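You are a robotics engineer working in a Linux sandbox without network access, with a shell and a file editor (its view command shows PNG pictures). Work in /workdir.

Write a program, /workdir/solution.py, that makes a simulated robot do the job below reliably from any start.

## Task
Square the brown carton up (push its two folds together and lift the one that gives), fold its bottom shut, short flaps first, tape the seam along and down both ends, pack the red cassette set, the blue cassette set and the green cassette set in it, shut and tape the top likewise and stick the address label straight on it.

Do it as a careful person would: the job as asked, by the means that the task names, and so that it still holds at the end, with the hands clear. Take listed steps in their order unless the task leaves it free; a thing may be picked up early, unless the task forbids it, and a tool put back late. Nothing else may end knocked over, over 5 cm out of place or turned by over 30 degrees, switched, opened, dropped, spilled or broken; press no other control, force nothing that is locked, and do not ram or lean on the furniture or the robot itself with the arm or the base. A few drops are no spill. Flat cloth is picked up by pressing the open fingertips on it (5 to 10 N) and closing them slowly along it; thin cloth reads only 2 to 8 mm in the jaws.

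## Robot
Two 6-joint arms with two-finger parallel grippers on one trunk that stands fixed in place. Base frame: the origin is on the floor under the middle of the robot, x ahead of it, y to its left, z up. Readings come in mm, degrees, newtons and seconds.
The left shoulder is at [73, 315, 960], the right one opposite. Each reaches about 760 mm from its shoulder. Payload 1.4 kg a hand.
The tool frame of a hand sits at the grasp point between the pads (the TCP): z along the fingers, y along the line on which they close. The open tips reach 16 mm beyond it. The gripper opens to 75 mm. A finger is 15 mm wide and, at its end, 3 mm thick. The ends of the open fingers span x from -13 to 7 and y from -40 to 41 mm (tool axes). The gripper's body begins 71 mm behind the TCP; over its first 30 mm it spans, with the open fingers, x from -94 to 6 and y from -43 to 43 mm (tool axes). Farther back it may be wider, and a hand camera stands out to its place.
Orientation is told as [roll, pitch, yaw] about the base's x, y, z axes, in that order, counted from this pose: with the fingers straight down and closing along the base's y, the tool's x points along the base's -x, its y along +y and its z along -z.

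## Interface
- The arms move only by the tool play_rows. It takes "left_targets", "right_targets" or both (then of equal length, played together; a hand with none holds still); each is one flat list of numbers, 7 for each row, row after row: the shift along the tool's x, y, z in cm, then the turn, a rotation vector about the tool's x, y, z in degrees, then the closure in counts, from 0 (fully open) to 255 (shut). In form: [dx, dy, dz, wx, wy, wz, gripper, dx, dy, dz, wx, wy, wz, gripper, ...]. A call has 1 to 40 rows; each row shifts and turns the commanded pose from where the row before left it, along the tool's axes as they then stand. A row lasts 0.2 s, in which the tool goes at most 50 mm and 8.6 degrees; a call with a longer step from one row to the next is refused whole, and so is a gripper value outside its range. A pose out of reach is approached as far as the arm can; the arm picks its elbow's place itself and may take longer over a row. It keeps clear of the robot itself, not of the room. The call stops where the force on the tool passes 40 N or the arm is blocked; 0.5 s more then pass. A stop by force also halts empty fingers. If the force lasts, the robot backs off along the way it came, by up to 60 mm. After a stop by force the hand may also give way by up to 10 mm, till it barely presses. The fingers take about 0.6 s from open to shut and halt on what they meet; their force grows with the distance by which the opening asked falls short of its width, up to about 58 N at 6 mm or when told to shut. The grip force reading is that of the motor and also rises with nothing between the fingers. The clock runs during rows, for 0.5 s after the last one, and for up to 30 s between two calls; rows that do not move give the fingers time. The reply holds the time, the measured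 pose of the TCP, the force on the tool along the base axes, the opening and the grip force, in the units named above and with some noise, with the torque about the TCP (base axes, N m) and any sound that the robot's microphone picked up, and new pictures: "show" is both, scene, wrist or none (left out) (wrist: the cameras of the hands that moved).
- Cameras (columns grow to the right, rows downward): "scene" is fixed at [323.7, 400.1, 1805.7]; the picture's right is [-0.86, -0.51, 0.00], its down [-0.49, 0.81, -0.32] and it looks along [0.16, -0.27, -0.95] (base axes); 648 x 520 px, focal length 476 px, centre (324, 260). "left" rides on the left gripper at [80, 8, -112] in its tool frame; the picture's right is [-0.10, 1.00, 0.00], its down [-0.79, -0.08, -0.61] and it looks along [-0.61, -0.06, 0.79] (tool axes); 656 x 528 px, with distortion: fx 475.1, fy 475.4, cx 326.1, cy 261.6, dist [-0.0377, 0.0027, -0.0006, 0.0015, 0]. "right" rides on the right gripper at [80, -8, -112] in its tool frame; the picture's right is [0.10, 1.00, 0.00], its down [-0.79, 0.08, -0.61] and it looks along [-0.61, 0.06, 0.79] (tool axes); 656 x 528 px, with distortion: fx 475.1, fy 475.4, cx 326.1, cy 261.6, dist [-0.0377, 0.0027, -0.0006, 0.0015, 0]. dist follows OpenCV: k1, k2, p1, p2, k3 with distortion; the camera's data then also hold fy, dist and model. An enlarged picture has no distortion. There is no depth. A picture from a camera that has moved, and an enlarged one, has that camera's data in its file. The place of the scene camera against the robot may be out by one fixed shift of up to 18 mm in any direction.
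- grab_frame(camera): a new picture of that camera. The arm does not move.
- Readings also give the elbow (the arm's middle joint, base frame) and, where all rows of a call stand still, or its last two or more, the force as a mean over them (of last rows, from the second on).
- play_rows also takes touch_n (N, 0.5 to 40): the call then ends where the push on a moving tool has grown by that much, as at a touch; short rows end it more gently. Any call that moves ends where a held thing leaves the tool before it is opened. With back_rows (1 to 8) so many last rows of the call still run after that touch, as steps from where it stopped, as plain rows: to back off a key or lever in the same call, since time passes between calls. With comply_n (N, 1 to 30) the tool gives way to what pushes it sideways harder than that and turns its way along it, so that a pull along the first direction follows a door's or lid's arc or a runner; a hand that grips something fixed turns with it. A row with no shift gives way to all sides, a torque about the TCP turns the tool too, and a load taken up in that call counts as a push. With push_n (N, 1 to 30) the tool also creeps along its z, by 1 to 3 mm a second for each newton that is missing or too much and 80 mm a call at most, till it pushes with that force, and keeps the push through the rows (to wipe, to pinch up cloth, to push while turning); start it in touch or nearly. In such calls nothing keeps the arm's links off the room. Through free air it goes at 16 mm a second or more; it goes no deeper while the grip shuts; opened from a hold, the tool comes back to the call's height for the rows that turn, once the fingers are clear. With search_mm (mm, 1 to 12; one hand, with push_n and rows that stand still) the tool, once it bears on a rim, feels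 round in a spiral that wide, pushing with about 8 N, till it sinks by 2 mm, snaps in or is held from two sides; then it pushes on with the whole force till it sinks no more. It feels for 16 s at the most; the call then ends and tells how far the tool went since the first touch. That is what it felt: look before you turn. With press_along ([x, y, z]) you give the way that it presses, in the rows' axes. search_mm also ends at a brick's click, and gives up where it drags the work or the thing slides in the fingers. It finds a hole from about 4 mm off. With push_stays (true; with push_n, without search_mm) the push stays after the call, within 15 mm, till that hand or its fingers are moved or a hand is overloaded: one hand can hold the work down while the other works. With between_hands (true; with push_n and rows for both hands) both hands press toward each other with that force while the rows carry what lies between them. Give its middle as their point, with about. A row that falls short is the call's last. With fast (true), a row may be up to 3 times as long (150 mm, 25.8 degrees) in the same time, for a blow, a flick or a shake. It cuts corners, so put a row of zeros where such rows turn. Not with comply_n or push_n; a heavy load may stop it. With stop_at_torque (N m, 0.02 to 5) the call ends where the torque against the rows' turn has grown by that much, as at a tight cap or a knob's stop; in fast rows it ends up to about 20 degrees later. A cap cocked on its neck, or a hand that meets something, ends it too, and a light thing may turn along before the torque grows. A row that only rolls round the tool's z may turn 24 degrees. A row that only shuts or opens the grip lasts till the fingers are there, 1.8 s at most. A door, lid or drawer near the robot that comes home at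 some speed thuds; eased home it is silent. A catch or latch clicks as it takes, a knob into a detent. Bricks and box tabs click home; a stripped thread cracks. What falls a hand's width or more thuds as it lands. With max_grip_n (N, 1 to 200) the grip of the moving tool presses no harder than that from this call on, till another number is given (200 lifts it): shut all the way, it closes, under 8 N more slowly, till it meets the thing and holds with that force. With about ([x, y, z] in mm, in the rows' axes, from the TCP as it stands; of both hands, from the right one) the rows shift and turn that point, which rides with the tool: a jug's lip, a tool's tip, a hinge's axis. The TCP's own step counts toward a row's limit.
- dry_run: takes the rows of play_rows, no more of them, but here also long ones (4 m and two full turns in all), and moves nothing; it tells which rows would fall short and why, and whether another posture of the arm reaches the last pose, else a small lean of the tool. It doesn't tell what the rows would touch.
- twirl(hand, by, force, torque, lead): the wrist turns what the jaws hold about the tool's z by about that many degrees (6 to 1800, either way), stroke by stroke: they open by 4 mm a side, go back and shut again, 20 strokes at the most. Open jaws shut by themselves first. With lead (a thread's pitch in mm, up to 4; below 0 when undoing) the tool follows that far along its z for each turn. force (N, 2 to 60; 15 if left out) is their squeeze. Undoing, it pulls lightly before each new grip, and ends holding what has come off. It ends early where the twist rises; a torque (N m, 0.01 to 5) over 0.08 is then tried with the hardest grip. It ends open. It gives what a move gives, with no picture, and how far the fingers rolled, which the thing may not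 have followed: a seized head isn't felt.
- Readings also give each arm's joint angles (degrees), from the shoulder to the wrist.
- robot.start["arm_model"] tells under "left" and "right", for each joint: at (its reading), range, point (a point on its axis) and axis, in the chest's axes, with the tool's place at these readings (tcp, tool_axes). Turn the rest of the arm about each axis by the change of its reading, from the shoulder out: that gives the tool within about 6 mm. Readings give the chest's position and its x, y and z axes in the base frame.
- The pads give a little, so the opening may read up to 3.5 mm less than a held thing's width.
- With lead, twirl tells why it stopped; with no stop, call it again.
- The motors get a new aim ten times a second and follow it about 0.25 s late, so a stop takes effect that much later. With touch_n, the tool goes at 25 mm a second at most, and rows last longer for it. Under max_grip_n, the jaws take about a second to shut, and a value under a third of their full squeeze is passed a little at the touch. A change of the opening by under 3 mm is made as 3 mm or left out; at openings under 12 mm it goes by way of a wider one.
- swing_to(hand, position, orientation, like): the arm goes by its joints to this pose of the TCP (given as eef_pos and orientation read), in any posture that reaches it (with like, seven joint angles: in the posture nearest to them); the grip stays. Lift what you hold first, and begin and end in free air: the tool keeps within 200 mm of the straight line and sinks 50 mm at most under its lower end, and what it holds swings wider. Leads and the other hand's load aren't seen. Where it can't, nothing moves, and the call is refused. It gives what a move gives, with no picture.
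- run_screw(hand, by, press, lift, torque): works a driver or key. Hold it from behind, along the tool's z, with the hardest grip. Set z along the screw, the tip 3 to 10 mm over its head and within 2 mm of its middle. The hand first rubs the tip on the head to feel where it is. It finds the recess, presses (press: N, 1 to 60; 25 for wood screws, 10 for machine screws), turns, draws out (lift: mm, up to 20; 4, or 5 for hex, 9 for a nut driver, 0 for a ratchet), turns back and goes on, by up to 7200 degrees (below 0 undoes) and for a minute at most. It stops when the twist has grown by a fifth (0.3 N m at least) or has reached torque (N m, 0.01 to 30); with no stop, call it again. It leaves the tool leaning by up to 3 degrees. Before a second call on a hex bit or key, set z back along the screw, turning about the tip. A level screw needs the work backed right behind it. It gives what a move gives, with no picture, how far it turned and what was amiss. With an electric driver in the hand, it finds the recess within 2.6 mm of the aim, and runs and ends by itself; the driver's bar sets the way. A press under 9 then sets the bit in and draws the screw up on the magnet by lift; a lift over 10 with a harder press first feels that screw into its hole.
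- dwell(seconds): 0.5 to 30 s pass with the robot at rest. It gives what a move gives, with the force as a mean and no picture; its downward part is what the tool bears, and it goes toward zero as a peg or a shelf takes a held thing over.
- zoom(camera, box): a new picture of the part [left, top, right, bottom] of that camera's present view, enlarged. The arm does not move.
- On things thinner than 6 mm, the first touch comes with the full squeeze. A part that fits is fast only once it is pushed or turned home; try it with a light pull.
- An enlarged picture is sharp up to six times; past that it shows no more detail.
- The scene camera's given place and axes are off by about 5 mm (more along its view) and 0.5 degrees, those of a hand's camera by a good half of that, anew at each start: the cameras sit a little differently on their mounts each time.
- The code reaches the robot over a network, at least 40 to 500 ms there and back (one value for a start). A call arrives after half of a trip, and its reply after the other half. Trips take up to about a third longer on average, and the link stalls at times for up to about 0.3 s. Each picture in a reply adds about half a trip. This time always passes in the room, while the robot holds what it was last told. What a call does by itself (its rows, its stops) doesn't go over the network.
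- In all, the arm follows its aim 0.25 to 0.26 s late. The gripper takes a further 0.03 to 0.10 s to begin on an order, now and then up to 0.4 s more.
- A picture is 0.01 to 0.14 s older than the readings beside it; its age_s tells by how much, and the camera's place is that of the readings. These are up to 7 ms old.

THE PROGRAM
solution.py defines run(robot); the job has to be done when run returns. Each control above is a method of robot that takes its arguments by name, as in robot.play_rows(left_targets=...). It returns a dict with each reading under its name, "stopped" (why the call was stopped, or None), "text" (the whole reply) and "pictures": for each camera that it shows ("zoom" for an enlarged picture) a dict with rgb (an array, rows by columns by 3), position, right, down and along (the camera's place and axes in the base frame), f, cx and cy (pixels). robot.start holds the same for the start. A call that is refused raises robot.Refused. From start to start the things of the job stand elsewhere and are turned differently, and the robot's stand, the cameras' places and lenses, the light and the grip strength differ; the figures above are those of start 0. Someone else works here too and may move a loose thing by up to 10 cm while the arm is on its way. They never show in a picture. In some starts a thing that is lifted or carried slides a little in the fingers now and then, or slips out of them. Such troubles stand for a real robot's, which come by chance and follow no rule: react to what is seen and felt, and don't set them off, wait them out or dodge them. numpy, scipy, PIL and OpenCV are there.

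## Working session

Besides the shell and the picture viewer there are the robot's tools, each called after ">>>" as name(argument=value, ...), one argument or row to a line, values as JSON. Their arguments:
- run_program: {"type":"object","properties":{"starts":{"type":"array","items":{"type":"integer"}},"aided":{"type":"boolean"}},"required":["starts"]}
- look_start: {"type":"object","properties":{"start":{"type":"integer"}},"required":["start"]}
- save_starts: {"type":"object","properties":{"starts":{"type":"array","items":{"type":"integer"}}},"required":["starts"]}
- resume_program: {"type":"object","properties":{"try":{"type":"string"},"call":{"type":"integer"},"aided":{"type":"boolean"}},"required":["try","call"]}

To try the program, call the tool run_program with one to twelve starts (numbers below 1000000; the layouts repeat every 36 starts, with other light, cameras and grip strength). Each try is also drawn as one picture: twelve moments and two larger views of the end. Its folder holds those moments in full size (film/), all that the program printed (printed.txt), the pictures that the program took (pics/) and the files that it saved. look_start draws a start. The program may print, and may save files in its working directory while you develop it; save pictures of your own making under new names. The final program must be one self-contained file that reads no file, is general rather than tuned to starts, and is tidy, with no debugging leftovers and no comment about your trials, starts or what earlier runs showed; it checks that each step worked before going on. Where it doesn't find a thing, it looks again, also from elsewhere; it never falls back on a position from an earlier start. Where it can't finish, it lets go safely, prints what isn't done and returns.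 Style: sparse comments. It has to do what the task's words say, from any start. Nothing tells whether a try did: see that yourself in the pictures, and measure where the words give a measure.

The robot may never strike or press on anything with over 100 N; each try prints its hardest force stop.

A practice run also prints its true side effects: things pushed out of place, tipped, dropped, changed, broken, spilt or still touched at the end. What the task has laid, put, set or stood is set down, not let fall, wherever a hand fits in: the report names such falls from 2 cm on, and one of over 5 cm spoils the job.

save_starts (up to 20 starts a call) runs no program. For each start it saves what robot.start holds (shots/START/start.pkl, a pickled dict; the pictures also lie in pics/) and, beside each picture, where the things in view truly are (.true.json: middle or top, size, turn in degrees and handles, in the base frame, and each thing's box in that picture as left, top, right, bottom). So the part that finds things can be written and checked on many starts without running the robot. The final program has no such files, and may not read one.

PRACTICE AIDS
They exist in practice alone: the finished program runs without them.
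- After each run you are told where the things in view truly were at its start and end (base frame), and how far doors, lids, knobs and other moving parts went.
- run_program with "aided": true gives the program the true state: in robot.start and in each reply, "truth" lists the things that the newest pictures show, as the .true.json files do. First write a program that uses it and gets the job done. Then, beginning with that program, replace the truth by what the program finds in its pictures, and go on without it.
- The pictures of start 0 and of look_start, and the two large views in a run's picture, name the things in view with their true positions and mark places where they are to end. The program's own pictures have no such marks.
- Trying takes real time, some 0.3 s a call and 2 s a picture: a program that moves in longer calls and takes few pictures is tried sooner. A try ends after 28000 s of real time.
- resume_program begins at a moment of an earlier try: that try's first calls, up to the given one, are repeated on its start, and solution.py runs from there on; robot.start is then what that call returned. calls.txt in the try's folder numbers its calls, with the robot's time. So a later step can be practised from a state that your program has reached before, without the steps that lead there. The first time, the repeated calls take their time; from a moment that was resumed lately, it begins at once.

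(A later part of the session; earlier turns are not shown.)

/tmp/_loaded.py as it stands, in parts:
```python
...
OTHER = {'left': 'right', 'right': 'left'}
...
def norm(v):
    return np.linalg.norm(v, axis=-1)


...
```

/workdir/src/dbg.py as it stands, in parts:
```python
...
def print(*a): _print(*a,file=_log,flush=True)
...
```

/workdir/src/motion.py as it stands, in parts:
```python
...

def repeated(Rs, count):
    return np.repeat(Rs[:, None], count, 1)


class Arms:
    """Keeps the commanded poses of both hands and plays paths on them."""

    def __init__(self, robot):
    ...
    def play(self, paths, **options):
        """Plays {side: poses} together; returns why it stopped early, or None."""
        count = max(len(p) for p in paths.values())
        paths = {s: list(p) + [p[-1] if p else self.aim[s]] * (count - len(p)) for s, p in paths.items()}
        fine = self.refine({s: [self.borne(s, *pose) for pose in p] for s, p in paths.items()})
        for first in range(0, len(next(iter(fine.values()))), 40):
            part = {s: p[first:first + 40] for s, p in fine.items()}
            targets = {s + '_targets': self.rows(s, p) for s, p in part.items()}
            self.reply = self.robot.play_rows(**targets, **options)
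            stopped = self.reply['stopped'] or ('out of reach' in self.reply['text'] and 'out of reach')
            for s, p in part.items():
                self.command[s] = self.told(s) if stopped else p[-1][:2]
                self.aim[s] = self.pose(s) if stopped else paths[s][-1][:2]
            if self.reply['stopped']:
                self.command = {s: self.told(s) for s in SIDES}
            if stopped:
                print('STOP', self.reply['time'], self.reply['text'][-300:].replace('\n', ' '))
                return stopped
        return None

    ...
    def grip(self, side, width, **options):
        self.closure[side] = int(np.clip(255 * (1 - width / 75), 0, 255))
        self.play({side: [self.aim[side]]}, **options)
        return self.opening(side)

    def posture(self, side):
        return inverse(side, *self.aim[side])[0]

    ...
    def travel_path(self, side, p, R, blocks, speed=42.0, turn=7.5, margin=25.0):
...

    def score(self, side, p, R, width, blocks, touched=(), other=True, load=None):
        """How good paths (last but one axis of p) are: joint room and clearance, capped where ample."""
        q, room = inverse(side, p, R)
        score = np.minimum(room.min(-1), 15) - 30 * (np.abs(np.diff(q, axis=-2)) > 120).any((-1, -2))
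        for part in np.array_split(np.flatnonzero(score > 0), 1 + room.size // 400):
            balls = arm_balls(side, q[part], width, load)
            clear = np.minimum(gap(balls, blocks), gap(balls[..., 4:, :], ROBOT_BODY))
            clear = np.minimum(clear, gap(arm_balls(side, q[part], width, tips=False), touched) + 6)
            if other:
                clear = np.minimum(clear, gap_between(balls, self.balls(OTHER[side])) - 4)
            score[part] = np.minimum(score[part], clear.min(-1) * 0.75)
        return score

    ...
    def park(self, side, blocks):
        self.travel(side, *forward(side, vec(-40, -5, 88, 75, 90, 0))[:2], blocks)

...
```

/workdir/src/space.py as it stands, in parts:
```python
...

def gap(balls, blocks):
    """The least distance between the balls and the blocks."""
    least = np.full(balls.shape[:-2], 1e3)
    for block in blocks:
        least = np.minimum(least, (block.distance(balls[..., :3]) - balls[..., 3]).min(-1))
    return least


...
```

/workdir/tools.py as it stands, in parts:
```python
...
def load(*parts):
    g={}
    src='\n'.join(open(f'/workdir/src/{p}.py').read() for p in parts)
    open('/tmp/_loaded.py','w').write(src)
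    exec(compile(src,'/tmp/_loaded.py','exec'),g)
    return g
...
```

```bash
cd /workdir; sed -n 100,228p src/steps.py; cat src/shut.py src/tape.py src/x5.py src/x6.py src/x8.py src/x9.py src/x10.py
```

```text
def open_carton(a, c, u, blocks):
    v = np.cross(Z, u)
    at = lambda uu, vv, z=0.0: c + u * (uu - 100) + v * vv + Z * z
    lean = lambda t: hand(bearing(v), t, 90)
    flat = Block(at(170, 0, 6), bearing(u), (340, 240, 12))
    a.closure = {s: 255 for s in SIDES}
    a.travel('left', at(115, -135, 40) - lean(22) @ TIP, lean(22), blocks + [flat])
    a.shift('left', -Z * 24, speed=15)
    level = a.feel('left', -Z, 25)[2] - TABLE + 2
    for vv in (-135, -123):
        a.move('left', at(115, vv, level + 5.5) - lean(22) @ TIP, speed=6)
        a.settle('left', at(115, vv, level + 5.5), mask=Z)
    a.shift('left', v * 12, speed=4)
    a.feel('left', -Z, 12, step=3)
    tip = a.point('left')
    a.move('left', *braced('left', tip + Z * 2 - lean(42) @ TIP, lean(42), -Z * 12), turn=3, about=TIP)
    R = hand(bearing(-u) - 30, 45, 70)
    a.travel('right', at(365, 0, 40) - R @ TIP, R, blocks + [flat])
    a.shift('right', -Z * 24, speed=15)
    level = a.feel('right', -Z, 25, step=4)[2] - TABLE + 1
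    arc = lambda t: at(200, 0, level - 1) + (u * cos(t) + Z * sin(t)) * np.interp(t, [2, 30, 90], [134, 126, 110]) + (u * sin(t) - Z * cos(t)) * 4
    a.move('right', at(365, 0, level) - R @ TIP)
    a.move('right', at(334, 0, level) - R @ TIP, speed=8)
    a.play({'right': [(arc(t) - R @ TIP, R) for t in np.arange(4, 41, 3)]}, show='scene'); print(*ang(a.reply))
    over = hand(bearing(-u) - 20, 40, 20)
    turn = glide((arc(40), R), (arc(40), over), steps=14)
    a.play({'right': [(arc(t) - T @ TIP, T) for t, (_, T) in zip(np.linspace(44, 100, 14), turn)]}, show='scene'); print(*ang(a.reply))
    a.play({'right': [(arc(t) - over @ TIP, over) for t in [*np.arange(105, 146, 5), *[145] * 8]]}, show='scene'); print(*ang(a.reply), a.force('right'))
    a.play({'right': [(arc(t) - over @ TIP, over) for t in np.arange(140, 59, -8)]}, show='scene'); print(*ang(a.reply))
    a.shift('left', Z * 12 - v * 8, speed=5)
    a.shift('left', Z * 30 - v * 30)


def best_pair(a, plans, width, count=8):
    """Of each hand's (score, positions, axes), the best two paths on which the arms stay apart."""
    tops = {s: np.argsort(-plans[s][0])[:count] for s in SIDES}
    balls = {s: arm_balls(s, inverse(s, plans[s][1][i], plans[s][2][i])[0][:, ::-max(1, plans[s][1].shape[1] // 6)], width[s]) for s, i in tops.items()}
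    apart = np.array([gap_between(b, balls['right']).min(-1) for b in balls['left']])
    left, right = (plans[s][0][tops[s]] for s in SIDES)
    total = np.minimum(np.minimum.outer(left, right), (apart - 12) / 2) + 0.05 * np.add.outer(left, right)
    best = np.unravel_index(np.argmax(total), total.shape)
    print('pair', total[best], left[best[0]], right[best[1]], apart[best])
    return {s: (plans[s][1][tops[s][i]], plans[s][2][tops[s][i]]) for s, i in zip(SIDES, best)}


def stand_up(a, box, spot, blocks):
    """Pinches the upper bottom flap of the lying carton, turns it up and sets the carton down lengthwise at spot."""
    level = box.axes[:, 0] * np.sign(box.axes[1, 0])
    flap, flaps = (1, np.sign(box.axes[2, 1])), [(i, s) for i in (0, 1) for s in (1, -1)]
    options = []
    for side, bend in itertools.product(SIDES, (25, 35)):
        swing = -wrap(bearing(level) - 90, 180) - 90 * SIGN[side]
        track = []
        for t in np.linspace(0, 1, 25):
            pitch, on = 90 * min(1, 1.6 * t), np.clip(1.5 * t - 0.4, 0, 1)
            middle = box.middle + (spot - box.middle) * on
            middle[2] = TABLE + 74 * cos(pitch) + 120 * sin(pitch) + 25 * min(1, 4 * t)
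            track.append((Carton(middle, rot(Z, swing * on) @ rot(level, pitch) @ box.axes), min(0, pitch - bend)))
        ps, Rs = [], []
        for along, lean, flip in itertools.product((-50, -25, 0, 25, 50), range(-50, 51, 10), (1, -1)):
            ps.append([c.on_flap(flap, b, 44, along) for c, b in track])
            Rs.append([c.flap_axes(flap, b) @ rot(X, 180 + lean) @ rot(Z, 90 * flip) for c, b in track])
        ps, Rs = np.array(ps), np.array(Rs)
        near = ps[:, :1] - np.outer((0, 30, 60), (1, 1, 1)) * Rs[:, :1, :, 2]
        score = np.minimum(a.score(side, ps[:, ::2], Rs[:, ::2], 10, blocks, other=False),
                           a.score(side, near, np.repeat(Rs[:, :1], 3, 1), 75, blocks + [box.flap(f, 0) for f in flaps if f != flap], other=False) + 3)
        best = np.argmax(score)
        print(side, bend, score[best], np.unravel_index(best, (5, 11, 2)), (score > 5).sum())
        options.append((score[best], side, ps[best], Rs[best], track[-1][0]))
    _, side, ps, Rs, goal = max(options, key=lambda o: o[0])
    why(side, ps, Rs, blocks)
    around = blocks + [box.body(FLAP, FLAP)]
    a.park(OTHER[side], around)
    a.closure[side] = 0
    a.travel(side, ps[0] - Rs[0][:, 2] * 70, Rs[0], around)
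    a.move(side, ps[0], Rs[0], speed=15)
    a.grip(side, 0, max_grip_n=30, show='scene')
    print('pinch', *ang(a.reply), a.opening(side), a.lag(side), a.force(side))
    for i in range(0, 24, 8):
        a.play({side: [t for j in range(i, i + 8) for t in glide((ps[j], Rs[j]), (ps[j + 1], Rs[j + 1]))]}, show='scene')
        print('turn', *ang(a.reply), a.lag(side), a.force(side))
    for i in range(3):
        a.shift(side, -Z * 9, speed=5, show='scene')
        print('lower', *ang(a.reply), a.lag(side), a.force(side))
    a.grip(side, 40)
    a.shift(side, -a.aim[side][1][:, 2] * 60, show='scene')
    print('down', *ang(a.reply))


def sheared(box, angle, sign):
    """Middle of the long wall on the side sign when the walls meet at angle."""
    return box.at(sign * 70 * cos(angle), sign * (70 * sin(angle) + 2), 0)


def square_and_place(a, box, angle, goal, blocks, far=140):
    """Pinches both long flaps, shears the tube past square and back, and slides it to goal."""
    way = glide((box.middle, box.axes), (goal.middle, goal.axes), 20, 5)
    angles = [*np.arange(angle + 5, far, 5), far, *np.arange(far - 5, 89, -5)] if far else []
    track = [(box, angle)] + [(Carton(*w), angle) for w in way] + [(goal, t) for t in angles]
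    plans = {}
    for side in SIDES:
        grips = [(vec(along, 0, 94), frame(vec(sin(t), 0, -cos(t)), Y * s))
                 for along in (-50, -25, 0, 25, 50) for t in range(-10, 51, 10) for s in (1, -1)]
        ps = np.array([[sheared(c, t, -SIGN[side]) + c.axes @ p for c, t in track] for p, _ in grips])
        Rs = np.array([[c.axes @ R for c, _ in track] for _, R in grips])
        near = ps[:, :1] - np.outer((0, 30, 60), (1, 1, 1)) * Rs[:, :1, :, 2]
        score = np.minimum(a.score(side, ps[:, ::2], Rs[:, ::2], 10, blocks, other=False),
                           a.score(side, near, np.repeat(Rs[:, :1], 3, 1), 50, blocks + [box.flap(f) for f in SHORT], other=False))
        plans[side] = score - [abs(p[0]) / 50 for p, _ in grips], ps, Rs
    plans = best_pair(a, plans, dict.fromkeys(SIDES, 10))
    a.closure = {s: 85 for s in SIDES}
    a.travel_both({s: (ps[0] - Rs[0][:, 2] * 65, Rs[0]) for s, (ps, Rs) in plans.items()}, blocks + [box.body(FLAP)])
    a.play({s: glide(a.aim[s], (ps[0], Rs[0]), 15) + [(ps[0], Rs[0], 255)] for s, (ps, Rs) in plans.items()}, max_grip_n=30)
    a.play({s: list(zip(ps, Rs)) for s, (ps, Rs) in plans.items()})
    a.play({s: [(ps[-1], Rs[-1], 130)] + glide(a.aim[s], (ps[-1] - Rs[-1][:, 2] * 65, Rs[-1]), 15) for s, (ps, Rs) in plans.items()}, show='scene')
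    print('placed', *ang(a.reply))


POKES = hands(range(-180, 180, 20), (15, 30, 42, 55), range(-180, 180, 30))


def fold_plans(a, box, flaps, angles, radius, blocks, along):
    plans = {}
    for side, flap in flaps.items():
        ps = box.on_flap(flap, angles, radius, along[side], 5 + 17 * (angles == angles[0])) - (POKES @ TIP)[:, None]
        Rs = np.repeat(POKES[:, None], len(angles), 1)
        plans[side] = a.score(side, ps, Rs, 0, blocks, [box.flap(flap, angles), box.body()], other=False), ps, Rs
    return {s: Rs[0] for s, (_, Rs) in best_pair(a, plans, 0, 60).items()}
CREASE = 160.0, 330.0


def fold_tips(box, flap, angles, radius, along):
    """Where a fingertip bears on a flap at these angles, and the force that it takes."""
    angles = np.asarray(angles, float)
    push = -box.flap_axes(flap, angles)[..., 0] * (CREASE[flap[0]] / radius * np.clip(angles / 15, 0, 1))[:, None]
    return box.on_flap(flap, angles, radius, along, 4), push


def tip_path(side, tips, forces, Rs, at=TIP):
    return [braced(side, t - R @ at, R, f, at) for t, f, R in zip(tips, forces, np.broadcast_to(Rs, (len(tips), 3, 3)))]


def tip_plan(a, side, tips, Rs, blocks, touched, width=0, at=TIP, other=False):
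    Rs = np.repeat(Rs[:, None], len(tips), 1) if Rs.ndim == 3 else Rs
    ps = tips - Rs @ at
    return a.score(side, ps, Rs, width, blocks, touched, other), ps, Rs


def best_of(plan, tag=''):
    i = np.argmax(plan[0])
    print(tag, 'best', plan[0][i], (plan[0] > 6).sum(), 'z', plan[2][i, 0, :, 2].round(2).tolist(), 'x', plan[2][i, 0, :, 0].round(2).tolist())
    return plan[2][i, 0]


def shut_flaps(a, box, blocks):
    near, far, first, second = (0, -1), (0, 1), (1, 1), (1, -1)
    length, across = box.axes[:, 0], box.axes[:, 1]
    upright = [box.flap(f) for f in LONG]
    lead = vec(25, 30, 35, 40, 45, 50, 55, 60, 65, 70, 80, 90, 100, 100, 100, 100)
    trail = vec(25, 30, 35, 40, 45, 48, 51, 54, 56, 58, 60, 62, 65, 76, 87, 97)
    finger = vec(0, -39, 16)
    spread = rot(length, np.interp(trail, (0, 97), (35, 17))) @ frame(-Z, -length)
    lt, lf = fold_tips(box, near, lead, 42, 28)
    rt, rf = fold_tips(box, far, trail, 62, -25)
    plans = {'left': tip_plan(a, 'left', lt, POKES, blocks + upright, [box.flap(near, lead), box.body()]),
             'right': tip_plan(a, 'right', rt, spread[None], blocks + upright, [], 75, finger)}
    print('right', plans['right'][0], spread[-1, :, 2])
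    R = best_pair(a, plans, {'left': 0, 'right': 75}, 200)['left'][1][0]
    print(R[:, 2], R[:, 0])
    a.closure = {'left': 255, 'right': 0}
    paths = {'left': tip_path('left', lt, lf, R), 'right': tip_path('right', rt, rf, spread, finger)}
    a.travel_both({s: p[0] for s, p in paths.items()}, blocks + [box.body()] + upright + [box.flap(f, 48) for f in SHORT])
    for part in (slice(0, 7), slice(7, 13), slice(13, 16)):
        a.play({s: p[part] for s, p in paths.items()}, show='scene'); st(a, 'short')
    print('right tip', (a.point('right') - box.middle) @ box.axes)
    a.play({'left': glide(a.aim['left'], (lt[-1] + Z * 25 - length * 10 - R @ TIP, R), 8)}, show='scene'); st(a, 'released')

    angles = vec(-18, -8, 0, 10, 20, 30, 40, 50, 60)
    lt, lf = fold_tips(box, first, np.r_[angles, 70, 80, 92], 55, 30)
    R = best_of(tip_plan(a, 'left', lt[:9], POKES, blocks + [box.flap(second)], [box.flap(first, angles), box.body()], other=True), 'L1')
    path = tip_path('left', lt, lf, R)
    a.travel('left', *path[0], blocks + upright + [box.body()])
    for part in (slice(0, 5), slice(5, 9)):
        a.play({'left': path[part]}, show='scene'); st(a, 'L1')
    a.shift('right', Z * 25 - across * 3, speed=8)
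    a.shift('right', Z * 75 - across * 15, show='scene'); st(a, 'right off')
    a.play({'left': path[9:]}, show='scene'); st(a, 'L1')

    angles = vec(-18, -8, 0, 10, 20, 30, 40, 50, 60, 70, 80, 92)
    rt, rf = fold_tips(box, second, angles, 50, 10)
    R = best_of(tip_plan(a, 'right', rt, POKES, blocks, [box.flap(second, angles), box.body()], other=True), 'L2')
    path = tip_path('right', rt, rf, R)
    a.closure['right'] = 255
    a.travel('right', *path[0], blocks + [box.flap(second), box.body()])
    for part in (slice(0, 7), slice(7, 12)):
        a.play({'right': path[part]}, show='scene'); st(a, 'L2')


def pinch_fold(a, side, box, flap, alongs, leans, far, blocks, others, then=None):
    """Pinches an upright flap and turns it in about its crease."""
    angles = np.linspace(0, far, 11)
    grips = list(itertools.product(alongs, (42, 50), leans, (90, -90)))
    ps = np.array([box.on_flap(flap, angles, radius, along) for along, radius, _, _ in grips])
    Rs = np.array([box.flap_axes(flap, angles) @ rot(X, 180 - lean) @ rot(Z, roll) for _, _, lean, roll in grips])
    near = ps[:, :1] - np.outer((0, 30, 60), (1, 1, 1)) * Rs[:, :1, :, 2]
    score = np.minimum(a.score(side, ps[:, ::2], Rs[:, ::2], 6, blocks + others, [box.body()]),
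                       a.score(side, near, np.repeat(Rs[:, :1], 3, 1), 40, blocks + others + [box.body()]))
    best = np.argmax(score)
    print('pinch', side, flap, grips[best], score[best], (score > 6).sum())
    ps, Rs = ps[best], Rs[best]
    a.grip(side, 40)
    a.travel(side, near[best, -1], Rs[0], blocks + others + [box.body(), box.flap(flap)])
    a.move(side, ps[0], speed=15)
    a.grip(side, 0, max_grip_n=30, show='scene'); st(a, 'pinch')
    path = [braced(side, p, R, -Z * 2, np.zeros(3)) for p, R in zip(ps, Rs)]
    for part in (slice(0, 4), slice(4, 11)):
        a.play({side: path[part]}, show='scene'); st(a, 'fold'); print('   T', a.reply[side + '_wrist_torque'])
    if then:
        then()
    a.play({side: list(zip(ps[9:5:-1], Rs[9:5:-1]))})
    a.grip(side, 25)
    a.shift(side, -Rs[6][:, 2] * 60, speed=15, show='scene'); st(a, 'out')
ROLLER = 12.0
GUN_BALLS = np.array([(0, 0, z, 13) for z in (-16, 0, 16)] + [(x, 31.5, 0, 15) for x in (-175, -225, -255, -282)]
                     + [(-106 + 28 * cos(t), 60 + 28 * sin(t), 0, 30) for t in range(0, 360, 45)]
                     + [(-25, 20, 0, 28), (-50, 30, 0, 28), (-145, 70, -20, 12)])


def gun_grip(back, slant, flip):
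    """The tool's pose in the gun's frame: origin in the roller, x toward the nose, y toward the roll."""
    return vec(-back, 31.5, 0), frame(vec(sin(slant), 0, -cos(slant)), Y * flip)


def gun_pose(box, along, height, tilt, side=0.0):
    """The gun upright over the seam with its handle raised by tilt."""
    length = box.axes[:, 0]
    return box.at(along, side, DEPTH / 2 + 1.5 + height), np.column_stack([length, Z, np.cross(length, Z)]) @ rot(Z, -tilt)


def holding(pose, grip):
    return pose[0] + pose[1] @ grip[0], pose[1] @ grip[1]


def take_up_gun(a, grip):
    a.load['right'] = np.column_stack([(GUN_BALLS[:, :3] - grip[0]) @ grip[1], GUN_BALLS[:, 3]])
    a.weight['right'] = Z * 4.5, (vec(-120, 38, -3) - grip[0]) @ grip[1]
def run(robot):
    a=Arms(robot); B=[OB[0],Block((419,514,776),90,CASSETTE),Block((496,496,776),90,CASSETTE)]+OB[3:]+[TABLE_TOP]
    box=true_box(robot) or Carton((472,-33,859),-37)
    length, across = box.axes[:, 0], box.axes[:, 1]
    first,second=(1,1),(1,-1)
    pin=lambda t:(box.on_flap(first,t,50,75),box.flap_axes(first,t)@rot(X,100)@rot(Z,-90))
    if robot.__class__.__name__=='Fake':
        a.closure['left']=255; a.travel('left',*pin(70),B)
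    a.move('left',*braced('left',*pin(56),-Z*2,np.zeros(3)))
    angles = vec(-18, -8, 0, 7, 15, 22, 30, 40, 50, 60, 70, 80, 92)
    rt, rf = fold_tips(box, second, angles, 60, -62)
    R = best_of(tip_plan(a, 'right', rt, hands(bearing(across)+vec(0,15,30),(30,42),(0,)), B, [box.flap(second, angles), box.body()], other=True), 'L2')
    rp = tip_path('right', rt, rf, R)
    lp=[braced('left',*pin(56),-Z*2-f*vec(1,1,0),np.zeros(3)) for f in rf]
    a.grip('right',0)
    a.travel('right', *rp[0], B + [box.flap(second), box.body()])
    for part in (slice(0,5),slice(5, 7),slice(7,10), slice(10, 13)):
        a.play({'right': rp[part],'left':lp[part]}, show='scene'); st(a, 'L2'); print('  tips',a.point('right')-rt[part][-1],a.pose('left')[0]-pin(56)[0])
    a.play({'left':[pin(45),pin(35)]})
    a.grip('left',25); a.shift('left',-a.aim['left'][1][:,2]*60,show='scene'); st(a,'out')
    a.play({'right':[(t-R@TIP,R) for t in rt[:5:-1]]},show='scene'); st(a,'off')
    a.shift('right',Z*40); a.park('right',B+[box.body(60)])
    box=true_box(robot) or box; look(a)
    length, across = box.axes[:, 0], box.axes[:, 1]
    tips=np.array([box.at(-20,y,h) for y,h in((8,130),(8,100),(6,85),(3,70),(0,60),(0,54),(0,51))]); lf=-Z*vec(0,0,4,8,10,10,10)[:,None]
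    Rs=np.array([frame(length*sin(t)-Z*cos(t),across) for t in (35,45)])
    R=best_of(tip_plan(a,'left',tips,Rs,B,[box.body()],75,other=True),'hold')
    path=tip_path('left',tips,lf,R)
    a.grip('left',75); a.travel('left',*path[0],B+[box.body(),box.flap(first,30),box.flap(second,48)],show='wrist')
    for part in(slice(0,4),slice(4,7)): a.play({'left':path[part]},show='both'); st(a,'hold')
    print('tip',(a.point('left')-box.middle)@box.axes)
    zoomat(robot,box.middle+Z*50,350)
    gun=(vec(538,-452,769)+rot(Z,-99)@vec(142,-51,0),rot(Z,-99)); g=gun_grip(178,18,-1); p,R=holding(gun,g)
    a.closure['right']=70; a.travel('right',p+Z*70,R,B+[box.body()])
    a.move('right',p,speed=15,show='wrist'); print('grip',a.grip('right',0,max_grip_n=200))
    a.shift('right',Z*30,speed=8)
    a.shift('right',Z*120,speed=15,rest=3,show='both'); rep(a,'right'); truth(a.reply,'gun')
def run(robot):
    a=Arms(robot); B=[OB[0],Block((419,514,776),90,CASSETTE),Block((496,496,776),90,CASSETTE)]+[OB[3],OB[5]]+[TABLE_TOP]
    box=Carton((478,-28.5,859),-37)
    length, across = box.axes[:, 0], box.axes[:, 1]
    g=gun_grip(178,18,-1)
    HL=frame(length*sin(35)-Z*cos(35),across)
    gun=(vec(538,-452,919)+rot(Z,-99)@vec(142,-51,0),rot(Z,-99))
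    if robot.__class__.__name__=='Fake':
        a.travel('left',box.at(-20,0,52)-HL@TIP,HL,B)
        a.travel('right',*holding(gun,g),B); a.reply['right_opening']=22
    a.aim['right']=a.command['right']=holding(gun,g)
    a.closure['left']=0; a.closure['right']=255
    a.shift('left',Z*5,speed=4)
    take_up_gun(a,g); at=-g[0]@g[1]; MEMO['off']=vec(-3,3,18)
    def hp(k,f=(0,0)):
        p,G=gun_pose(box,*k); p,R=holding((p,rot(box.axes[:,0],4)@G),g)
        return braced('right',p+MEMO['off'],R,box.axes[:,0]*f[0]+Z*f[1],at)
    def go(k,f=(0,0),**o):
        a.move('right',*hp(k,f),about=at,show='scene',**{'speed':8,'turn':4,**o}); g1(a,box,g,(k,f))
        MEMO['off']=0.4*MEMO['off']+0.6*(gun_now(a,g)[0]-gun_true(a,g))
    a.travel('right',*hp((135,40,80)),B+[box.body()]); a.level('right'); go((135,0,80)); go((130,-60,80),speed=15)
    go((116,-60,80),(-5,0))
    for h in(-40,-20,-4): go((116,h,80),(-5,1.3))
    robot.grab_frame(camera='left')
    go((119,-2,80)); go((117,16,78)); go((98,17,75)); go((98,12,75),(0,-6)); robot.grab_frame(camera='left'); go((75,12,72),(-1.5,-6))
    K=[(50,12,62),(20,12,55),(-10,12,50),(-40,12,45),(-70,12,40),(-100,12,35),(-120,15,35),(-116,-20,30),(-116,-60,30)]
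    rb=arm_balls('right',inverse('right',*map(np.array,zip(*[hp(k) for k in K])))[0],22,a.load['right'])
    Rs=hands(bearing(-across)+np.arange(-60,61,15),(20,30,40,50),range(-180,180,30)); best=None
    for x in(-20,20):
        tips=np.array([box.at(x,60,h) for h in(90,51)]); sc,ps,RR=tip_plan(a,'left',tips,Rs,B,[box.body()],0)
        top=np.flatnonzero(sc>8); lb=arm_balls('left',inverse('left',ps[top,1],Rs[top])[0],0)
        ap=np.array([gap_between(b,rb).min() for b in lb]); tot=np.minimum(sc[top],ap-3)-30*Rs[top,2,2]; i=tot.argmax(); print(x,tot[i],sc[top[i]],ap[i],Rs[top[i]][:,2],Rs[top[i]][:,0])
        if best is None or tot[i]>best[0]: best=tot[i],tips,Rs[top[i]]
    _,tips,R=best
    a.shift('left',Z*12,speed=4); a.shift('left',Z*30-length*40); box=true_box(robot) or box
    a.grip('left',0); a.travel('left',tips[0]-R@TIP,R,B+[box.body()]); a.level('left')
    a.move('left',tips[1]+Z*16-R@TIP); t=a.feel('left',-Z,30,step=4); print('touch',(t-box.middle)@box.axes); box=true_box(robot) or box
    R=a.pose('left')[1]
    for f in(6,14):
        a.move('left',*braced('left',t-R@TIP,R,-Z*f),speed=5); print(a.point('left')-t,a.force('left')); box=true_box(robot) or box
    for k in K[:6]: go(k,(-1.5,-6))
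    box=true_box(robot) or box
    go((-102,16,35)); go((-121,15,35)); go((-121,-6,32)); go((-116,-6,32),(5,0))
    for h in(-25,-45,-60,-75): go((-116,h,25),(5,-1.3))
    box=true_box(robot) or box
    go((-120,-70,25)); go((-118,-70,45)); go((-135,-30,45)); go((-135,40,55),speed=20); go((-135,90,55),speed=20)
    a.shift('left',Z*60+across*30)
    a.travel('right',holding(gun,g)[0]-Z*50,holding(gun,g)[1],B+[box.body()]); a.park('left',B+[box.body()]); box=true_box(robot) or box
    zoomat(robot,box.at(0,0,30),350)
    watch(a,'left',box.at(-104,0,20),(-37,-60,-90),B+[box.body()],els=(20,30,40,50),ds=(250,300))
def run(robot):
    a,e=dev(robot); flat=lying(487,71,-88).body(FLAP,FLAP); B=OB+[flat,TABLE_TOP]
    u=heading(-71); v=np.cross(Z,u); c=vec(305,-424,815); feeder=Block(c+v*30-Z*38,-71,(120,110,74)); O=[b for b in B if b is not OB[3]]
    a.park('left',B); a.grip('left',75)
    peek(a,e,'right',c-v*45,B,azs=(-71,-50,-90,-30),els=(35,50,65),ds=(200,260))
    a.park('right',B)
    R=rot(u,-60)@frame(v*cos(-15)+u*sin(-15),Z); up=R[:,1]*np.sign(R[2,1])
    far=c-v*36+Z*2.5
    at=lambda w:far-up*w/2-R@TIP
    a.closure['right']=int(255*(1-32/75))
    print(a.score('right',np.array([[at(32)+Z*40,at(32),at(0)]]),np.array([[R]*3]),32,O,[feeder]))
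    a.travel('right',at(32)+Z*45,R,B); a.level('right')
    peek(a,e,'left',c-v*45,B,azs=(-71,-80,-90),els=(15,25,35),ds=(230,300,380))
    a.move('right',at(32),speed=8); keep(e.hand('left')); keep(e.hand('right')); rep(a,'right'); print(lab(a))
    for w in(20,10,0):
        a.play({'right':[(at(w),R,int(255*(1-w/75)))]*2},max_grip_n=25); keep(e.hand('left')); rep(a,'right'); print(lab(a),heard(a))
    keep(e.hand('right'))
    for d in(Z*10,Z*15,Z*20+v*5,Z*25+v*20,Z*30+v*30,Z*40):
        a.shift('right',d,speed=6); keep(e.hand('left')); rep(a,'right'); print(lab(a),heard(a))
    keep(e.hand('right')); keep(e.scene(c+Z*70,300))
def run(robot):
    a,e=dev(robot); restore(a); flat=lying(487,71,-88).body(FLAP,FLAP); B=OB+[flat,TABLE_TOP]
    p,R=a.pose('right'); u=heading(-74); L=rot(u,-66)@np.column_stack([u,np.cross(Z,u),Z]); c=vec(340,-424,919)
    Lh=R.T@L; ch=R.T@(c-p); print(Lh,ch); end=ch+Lh[:,1]*57
    top=752.5; u=heading(0); v=Y; tip=vec(487,-3,top)
    def at(theta,back,h):
        G=rot(u,-theta)@np.column_stack([u,v,Z])@Lh.T; return tip-v*back+Z*h-G@(end-Lh[:,1]*93),G
    a.park('left',B)
    for th in(30,35,40,45,50):
        P=[at(th,93*cos(th),93*sin(th)+15),at(th,90,7)]
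        print(th,a.score('right',np.array([[x[0] for x in P]]),np.array([[x[1] for x in P]]),10,[b for b in B if b is not flat],[flat]))
    th=40
    a.load['right']=np.array([[*(ch+Lh@vec(x,y,0)),10] for x in(-30,30) for y in(0,48)])
    a.travel('right',*at(th,93*cos(th),93*sin(th)+30),B); a.level('right'); a.load['right']=None
    peek(a,e,'left',tip-v*50+Z*20,B,azs=(0,-20,-40,180,160,200),els=(20,30,40),ds=(230,300))
    def s(tag): keep(e.hand('left')); rep(a,'right',tag); print(lab(a),heard(a))
    for t in(40,30,20,12,5):
        a.move('right',*at(th,93*cos(t)-(40-t)*.08,93*sin(t)),speed=4); s(t)
    a.grip('right',10); s('open')
    for k in range(3):
        a.shift('right',-v*10+Z*2,speed=3); s('back')
    a.shift('right',-v*30+Z*30,speed=8); s('away'); keep(e.scene(tip-v*50,300))
def run(robot):
    import time; t=time.process_time()
    a=Arms(tap(robot)); e=Eyes(a)
    views,marks=e.survey(); print(len(views),len(marks),e.error,ZERO,FOOT,e.white,time.process_time()-t)
    if robot.__class__.__name__!='Fake': pickle.dump((FOOT,ZERO,e.error,e.white,marks),open('cal.pkl','wb'))
```

```bash
cd /workdir; sed -n 1,45p src/steps.py; cat lays.py | head -40; cat log.sh show.py; ls runs | tail -5; cat tools.py
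```

```text
def tumble(a, box, across, span, rest, spot, blocks):
    """Takes the carton between both hands, turns its near side up and sets it down at spot."""
    turn = rot(across, 90)
    high = TABLE + 20 + norm(vec(*np.sort(box.body(FLAP, FLAP).size * (1 - np.abs(across @ box.axes)))[1:])) / 2
    start, end = (box.middle, box.axes), (vec(*spot[:2], TABLE + rest), turn @ box.axes)
    up = [(vec(*p[:2], high), R) for p, R in (start, end)]
    track = [start] + glide(start, up[0], 20) + glide(*up, 20, 6) + glide(up[1], end, 12)
    middles, turns = np.array([p for p, _ in track]), np.array([R @ box.axes.T for _, R in track])
    ahead, plans = np.cross(across, Z), {}
    for side in SIDES:
        inward = across * SIGN[side]
        grips = [frame(inward * sin(b) + cos(b) * (ahead * sin(f) - Z * cos(f)), s * (ahead * cos(f) + Z * sin(f)))
                 for b in (45, 50, 55, 60) for f in range(40, 91, 10) for s in (1, -1)]
        Rs = turns @ np.array(grips)[:, None]
        ps = middles - inward * (span / 2 + 4) - Rs @ TIP
        slab = Block(vec(*box.middle[:2], high), frame(Z, across), (300, span, 300))
        score = a.score(side, ps, Rs, 50, blocks, [slab], other=False)
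        best = np.argmax(score)
        print(side, score[best], best)
        plans[side] = ps[best], Rs[best], inward
    for side, (ps, Rs, inward) in plans.items():
        a.closure[side] = 85
        a.travel(side, ps[0] - inward * 35, Rs[0], blocks + [box.body(FLAP, FLAP)])
    a.play({s: glide(a.aim[s], (ps[0], Rs[0]), 12) for s, (ps, Rs, _) in plans.items()})
    held = {s: [braced(s, p + inward * 2, R, inward * 8) for p, R in zip(ps, Rs)] for s, (ps, Rs, inward) in plans.items()}
    a.play({s: glide(a.aim[s], held[s][0], 3) for s in SIDES}, show='scene')
    print('squeeze', *ang(a.reply), [(a.lag(s), a.force(s)) for s in SIDES])
    n = len(track)
    for part in (slice(1, n // 2), slice(n // 2, n)):
        a.play({s: held[s][part] for s in SIDES}, show='scene')
        print('turn', *ang(a.reply), [(a.lag(s), a.force(s)) for s in SIDES])
    a.play({s: glide(a.aim[s], (ps[-1] - inward * 8, Rs[-1]), 5) + [(ps[-1] - inward * 35, Rs[-1])]
            for s, (ps, Rs, inward) in plans.items()}, show='scene')
    print('down', *ang(a.reply))
    return Carton(*end)




def cassette_balls(local, turn):
    """Balls round a cassette set, in the tool's axes, for a grip at local with tool axes turn."""
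    centres = (np.array(list(itertools.product((-40, 0, 40), (0,), (-18, 18)))) - local) @ turn
    return np.column_stack([centres, np.full(6, 24)])


import json,glob,pickle
import numpy as np
def layouts():
    L={}
    for s in range(36):
        T={}
        fs=glob.glob(f'/workdir/shots/{s}/pics/*.true.json')+glob.glob(f'/workdir/shots/{s+36}/pics/*.true.json')+glob.glob(f'/workdir/shots/{s+72}/pics/*.true.json')
        for f in fs:
            for t in json.load(open(f))['things']:
                if 'centre' in t and 'yaw' in t: T[t['name']+(str(t['centre']) if 'cass' in t['name'] else '')]=(*t['centre'][:2],t['yaw'])
        L[s]=dict(carton=T.get('brown carton'),feeder=T.get('label feeder'),label=T.get('address label'),gun=T.get('red tape gun'),leaf=T.get('leaflet'),cas=[v for k,v in T.items() if 'cass' in k])
    return L
if __name__=='__main__':
    for s,l in layouts().items(): print(s,[k for k,v in l.items() if v is None],end='; ')
#!/bin/bash
cd /workdir; d=$(ls -dt runs/* | head -1); echo $d; tail -${1:-60} $d/log.txt | sed 's/array//g; s/np.float64//g; s/[][(),]/ /g; s/  */ /g' | cut -c1-${2:-190}
from tools import *
# show.py COLS W suffix:index ... : brightened montage of pictures of the newest run (index from the end)
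d=sorted(glob.glob('runs/*'))[-1] if not os.environ.get('RUN') else glob.glob('runs/'+os.environ['RUN']+'*')[0]; ims=[]
for k in sys.argv[3:]:
    kind,_,idx=k.partition(':'); fs=sorted(glob.glob(f'{d}/pics/*_{kind}.png'),key=lambda f:int(os.path.basename(f).split('_')[0]))
    fs=[fs[-int(i)] for i in idx.split(',')] if idx and idx[0]!='l' else fs[-int(idx[1:] or 99):]
    for f in fs:
        im=(255*(np.array(Image.open(f).convert('RGB'))/255.)**.7).astype(np.uint8); cv2.putText(im,os.path.basename(f)[:-4],(4,22),0,.8,(255,255,0),2); ims.append(im)
grid(ims,int(sys.argv[1]),int(sys.argv[2]))
057_start33
057_start4
057_start6
057_start7
057_start8
import sys,json,pickle,glob,os
import numpy as np, cv2
from PIL import Image
def load(*parts):
    g={}
    src='\n'.join(open(f'/workdir/src/{p}.py').read() for p in parts)
    open('/tmp/_loaded.py','w').write(src)
    exec(compile(src,'/tmp/_loaded.py','exec'),g)
    return g
def pic(path):
    d=json.load(open(path[:-4]+'.json')); d['rgb']=np.array(Image.open(path).convert('RGB')); return d
def draw(img,view,segs,col=(0,255,0)):
    for a,b in segs:
        u=view.project([a,b])
        if np.abs(u).max()<5000: cv2.line(img,tuple((u[0]*16).astype(int)),tuple((u[1]*16).astype(int)),col,1,cv2.LINE_AA,4)
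def grid(ims,cols,w=None,out='/tmp/m.png'):
    if w: ims=[cv2.resize(i,(w,int(i.shape[0]*w/i.shape[1])),interpolation=cv2.INTER_AREA) for i in ims]
    W=max(i.shape[1] for i in ims);H=max(i.shape[0] for i in ims)
    m=np.zeros((H*((len(ims)+cols-1)//cols),W*cols,3),np.uint8)
    for k,i in enumerate(ims):
        if i.ndim==2: i=np.dstack([i]*3)
        m[H*(k//cols):H*(k//cols)+i.shape[0],W*(k%cols):W*(k%cols)+i.shape[1]]=i
    Image.fromarray(m).save(out)
def overlay(G,v,blocks,col=(0,255,0),size=None,centre=None,out=420,others=()):
    S=G['edge_samples'](blocks,5); blocks=[G['facing'](b,v.p) for b in blocks]; P,_=G['edge_points'](blocks,S); P=P[G['first_hit'](v.p,P,list(blocks)+list(others),.6)>1]
    c=np.mean([b.middle for b in blocks],0) if centre is None else centre
    size=size or 2.2*np.linalg.norm(P-c,axis=1).max()
    k=out/(size*v.K[0,0]/max((c-v.p)@v.R[:,2],50)); u0=v.project(c); M=np.array([[k,0,out/2-k*u0[0]],[0,k,out/2-k*u0[1]]])
    img=cv2.warpAffine((v.rgb*(0.55+0.45*v.free[...,None])).astype(np.uint8),M,(out,out),flags=cv2.INTER_CUBIC)
    img=np.clip(img*1.25,0,255).astype(np.uint8)
    for u in v.project(P)*k+M[:,2]:
        if np.abs(u).max()<3000: cv2.circle(img,tuple(np.rint(u*16).astype(int)),10,col,-1,cv2.LINE_AA,4)
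    return img
def all_views(G,d):
    V=[]
    with open(d+'/views.pkl','rb') as f:
        while True:
            try: x=pickle.load(f)
            except EOFError: break
            v=G['View'].__new__(G['View']); vars(v).update(x); v.rgb=cv2.imdecode(v.rgb,1); V.append(v)
    return V
def survey(G,d):
    F,Zr,er,wh,marks=pickle.load(open(d+'/cal.pkl','rb')); G['FOOT'].update(F); G['ZERO'].update(Zr)
    e=G['Eyes'].__new__(G['Eyes']); e.error,e.white=er,wh
    class A:
        def resume(s): pass
    e.a=A(); V=[e.place(v) for v in all_views(G,d)[1:]]; e.whole=V[0]
    T={}
    for v in V:
        for t in v.truth or []:
            if 'centre' in t and 'yaw' in t: T[t['name']+(str(t['centre']) if 'cass' in t['name'] else '')]=t
    return e,V,marks,T
```

View /workdir/start0/pics/000_scene.png

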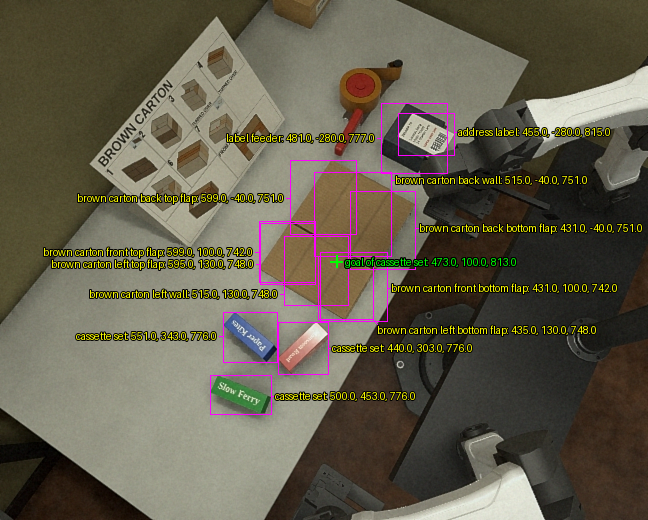

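```bash
cd /workdir; cp -r src src_ctx7; head -5 runs/057_start4/calls.txt; tail -2 runs/057_start4/calls.txt; head -3 runs/056*/calls.txt; python3 - <<'E'
import re
s=open('src/motion.py').read()
s=s.replace('''def repeated(Rs, count):
    return np.repeat(Rs[:, None], count, 1)
''','''def repeated(Rs, count):
    return np.repeat(Rs[:, None], count, 1)


def counts(width):
    return int(np.clip(255 * (1 - width / 75), 0, 255))
''')
s=s.replace("self.closure[side] = int(np.clip(255 * (1 - width / 75), 0, 255))","self.closure[side] = counts(width)")
s=s.replace('''    def posture(self, side):''','''    def hold(self, side, balls, weight=0.0, at=None):
        """Notes what the hand carries: balls round it, and its weight and where that acts, in the tool's axes."""
        self.load[side], self.weight[side] = balls, (Z * weight, at) if weight else None

    def posture(self, side):''')
s=s.replace('''    def score(self, side''','''    def reach(self, side, p, R, blocks):
        """Travels to a pose, with the other arm parked if it is in the way."""
        try:
            path = self.travel_path(side, p, R, blocks)
        except Trouble:
            self.park(OTHER[side], blocks)
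            path = self.travel_path(side, p, R, blocks)
        return self.play({side: path})

    def score(self, side''')
s=s.replace("print('STOP'","note('STOP'")
open('src/motion.py','w').write(s)
s=open('src/space.py').read()
s=s.replace('''def gap(balls, blocks):''','''def outline(block, spacing=20.0):
    """Points round a block at its middle height, as balls without size."""
    corners = block.size[:2] / 2 * np.array([(1, 1), (-1, 1), (-1, -1), (1, -1), (1, 1)])
    rim = np.concatenate([np.linspace(p, q, int(norm(q - p) / spacing) + 1, False) for p, q in zip(corners, corners[1:])])
    return np.pad(block.middle + rim @ block.axes[:, :2].T, ((0, 0), (0, 1)))


def gap(balls, blocks):''')
open('src/space.py','w').write(s)
for f in('flat','carry'):
    s=open(f'src/{f}.py').read()
    s=s.replace('print(','note(')
    s=re.sub(r'(?m)^( +)(.*); (spy\(.*)$',r'\1\2\n\1\3',s)
    open(f'src/{f}.py','w').write(s)
E
grep -n "spy\|note" src/flat.py | head -30
```

```text
1 0.3 s grab_frame
2 3.0 s play_rows
3 5.8 s play_rows
4 6.2 s grab_frame
5 6.8 s zoom
89 155.4 s grab_frame
90 158.4 s play_rows
1 2.5 s play_rows
2 3.3 s play_rows
3 6.5 s play_rows
96:    note('slide', score, track[0], track[-1])
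123:    note('moved?', now - pose, support, length)
139:        note('bring', flat_pose(b.box), goal, len(track), in_way)
158:    note('open', score, across, Rs[0][:, 2], Rs[-1][:, 2], upright[:, 2])
173:    note('levels', levels)
179:    note('at ledge', (a.point('left') - flat_point(pose, 115, 0)) @ rot(Z, pose[2]))
182:    note('on ledge', (tip - flat_point(pose, 115, 0)) @ rot(Z, pose[2]))
190:    note('under', (a.point('right') - flat_point(pose, 0, 0)) @ rot(Z, pose[2]), (a.point('left') - flat_point(pose, 115, 0)) @ rot(Z, pose[2]))
193:    spy(b, 'lifted')
195:    spy(b, 'over')
213:        note('opened', found)
214:        spy(b, 'opened')
```

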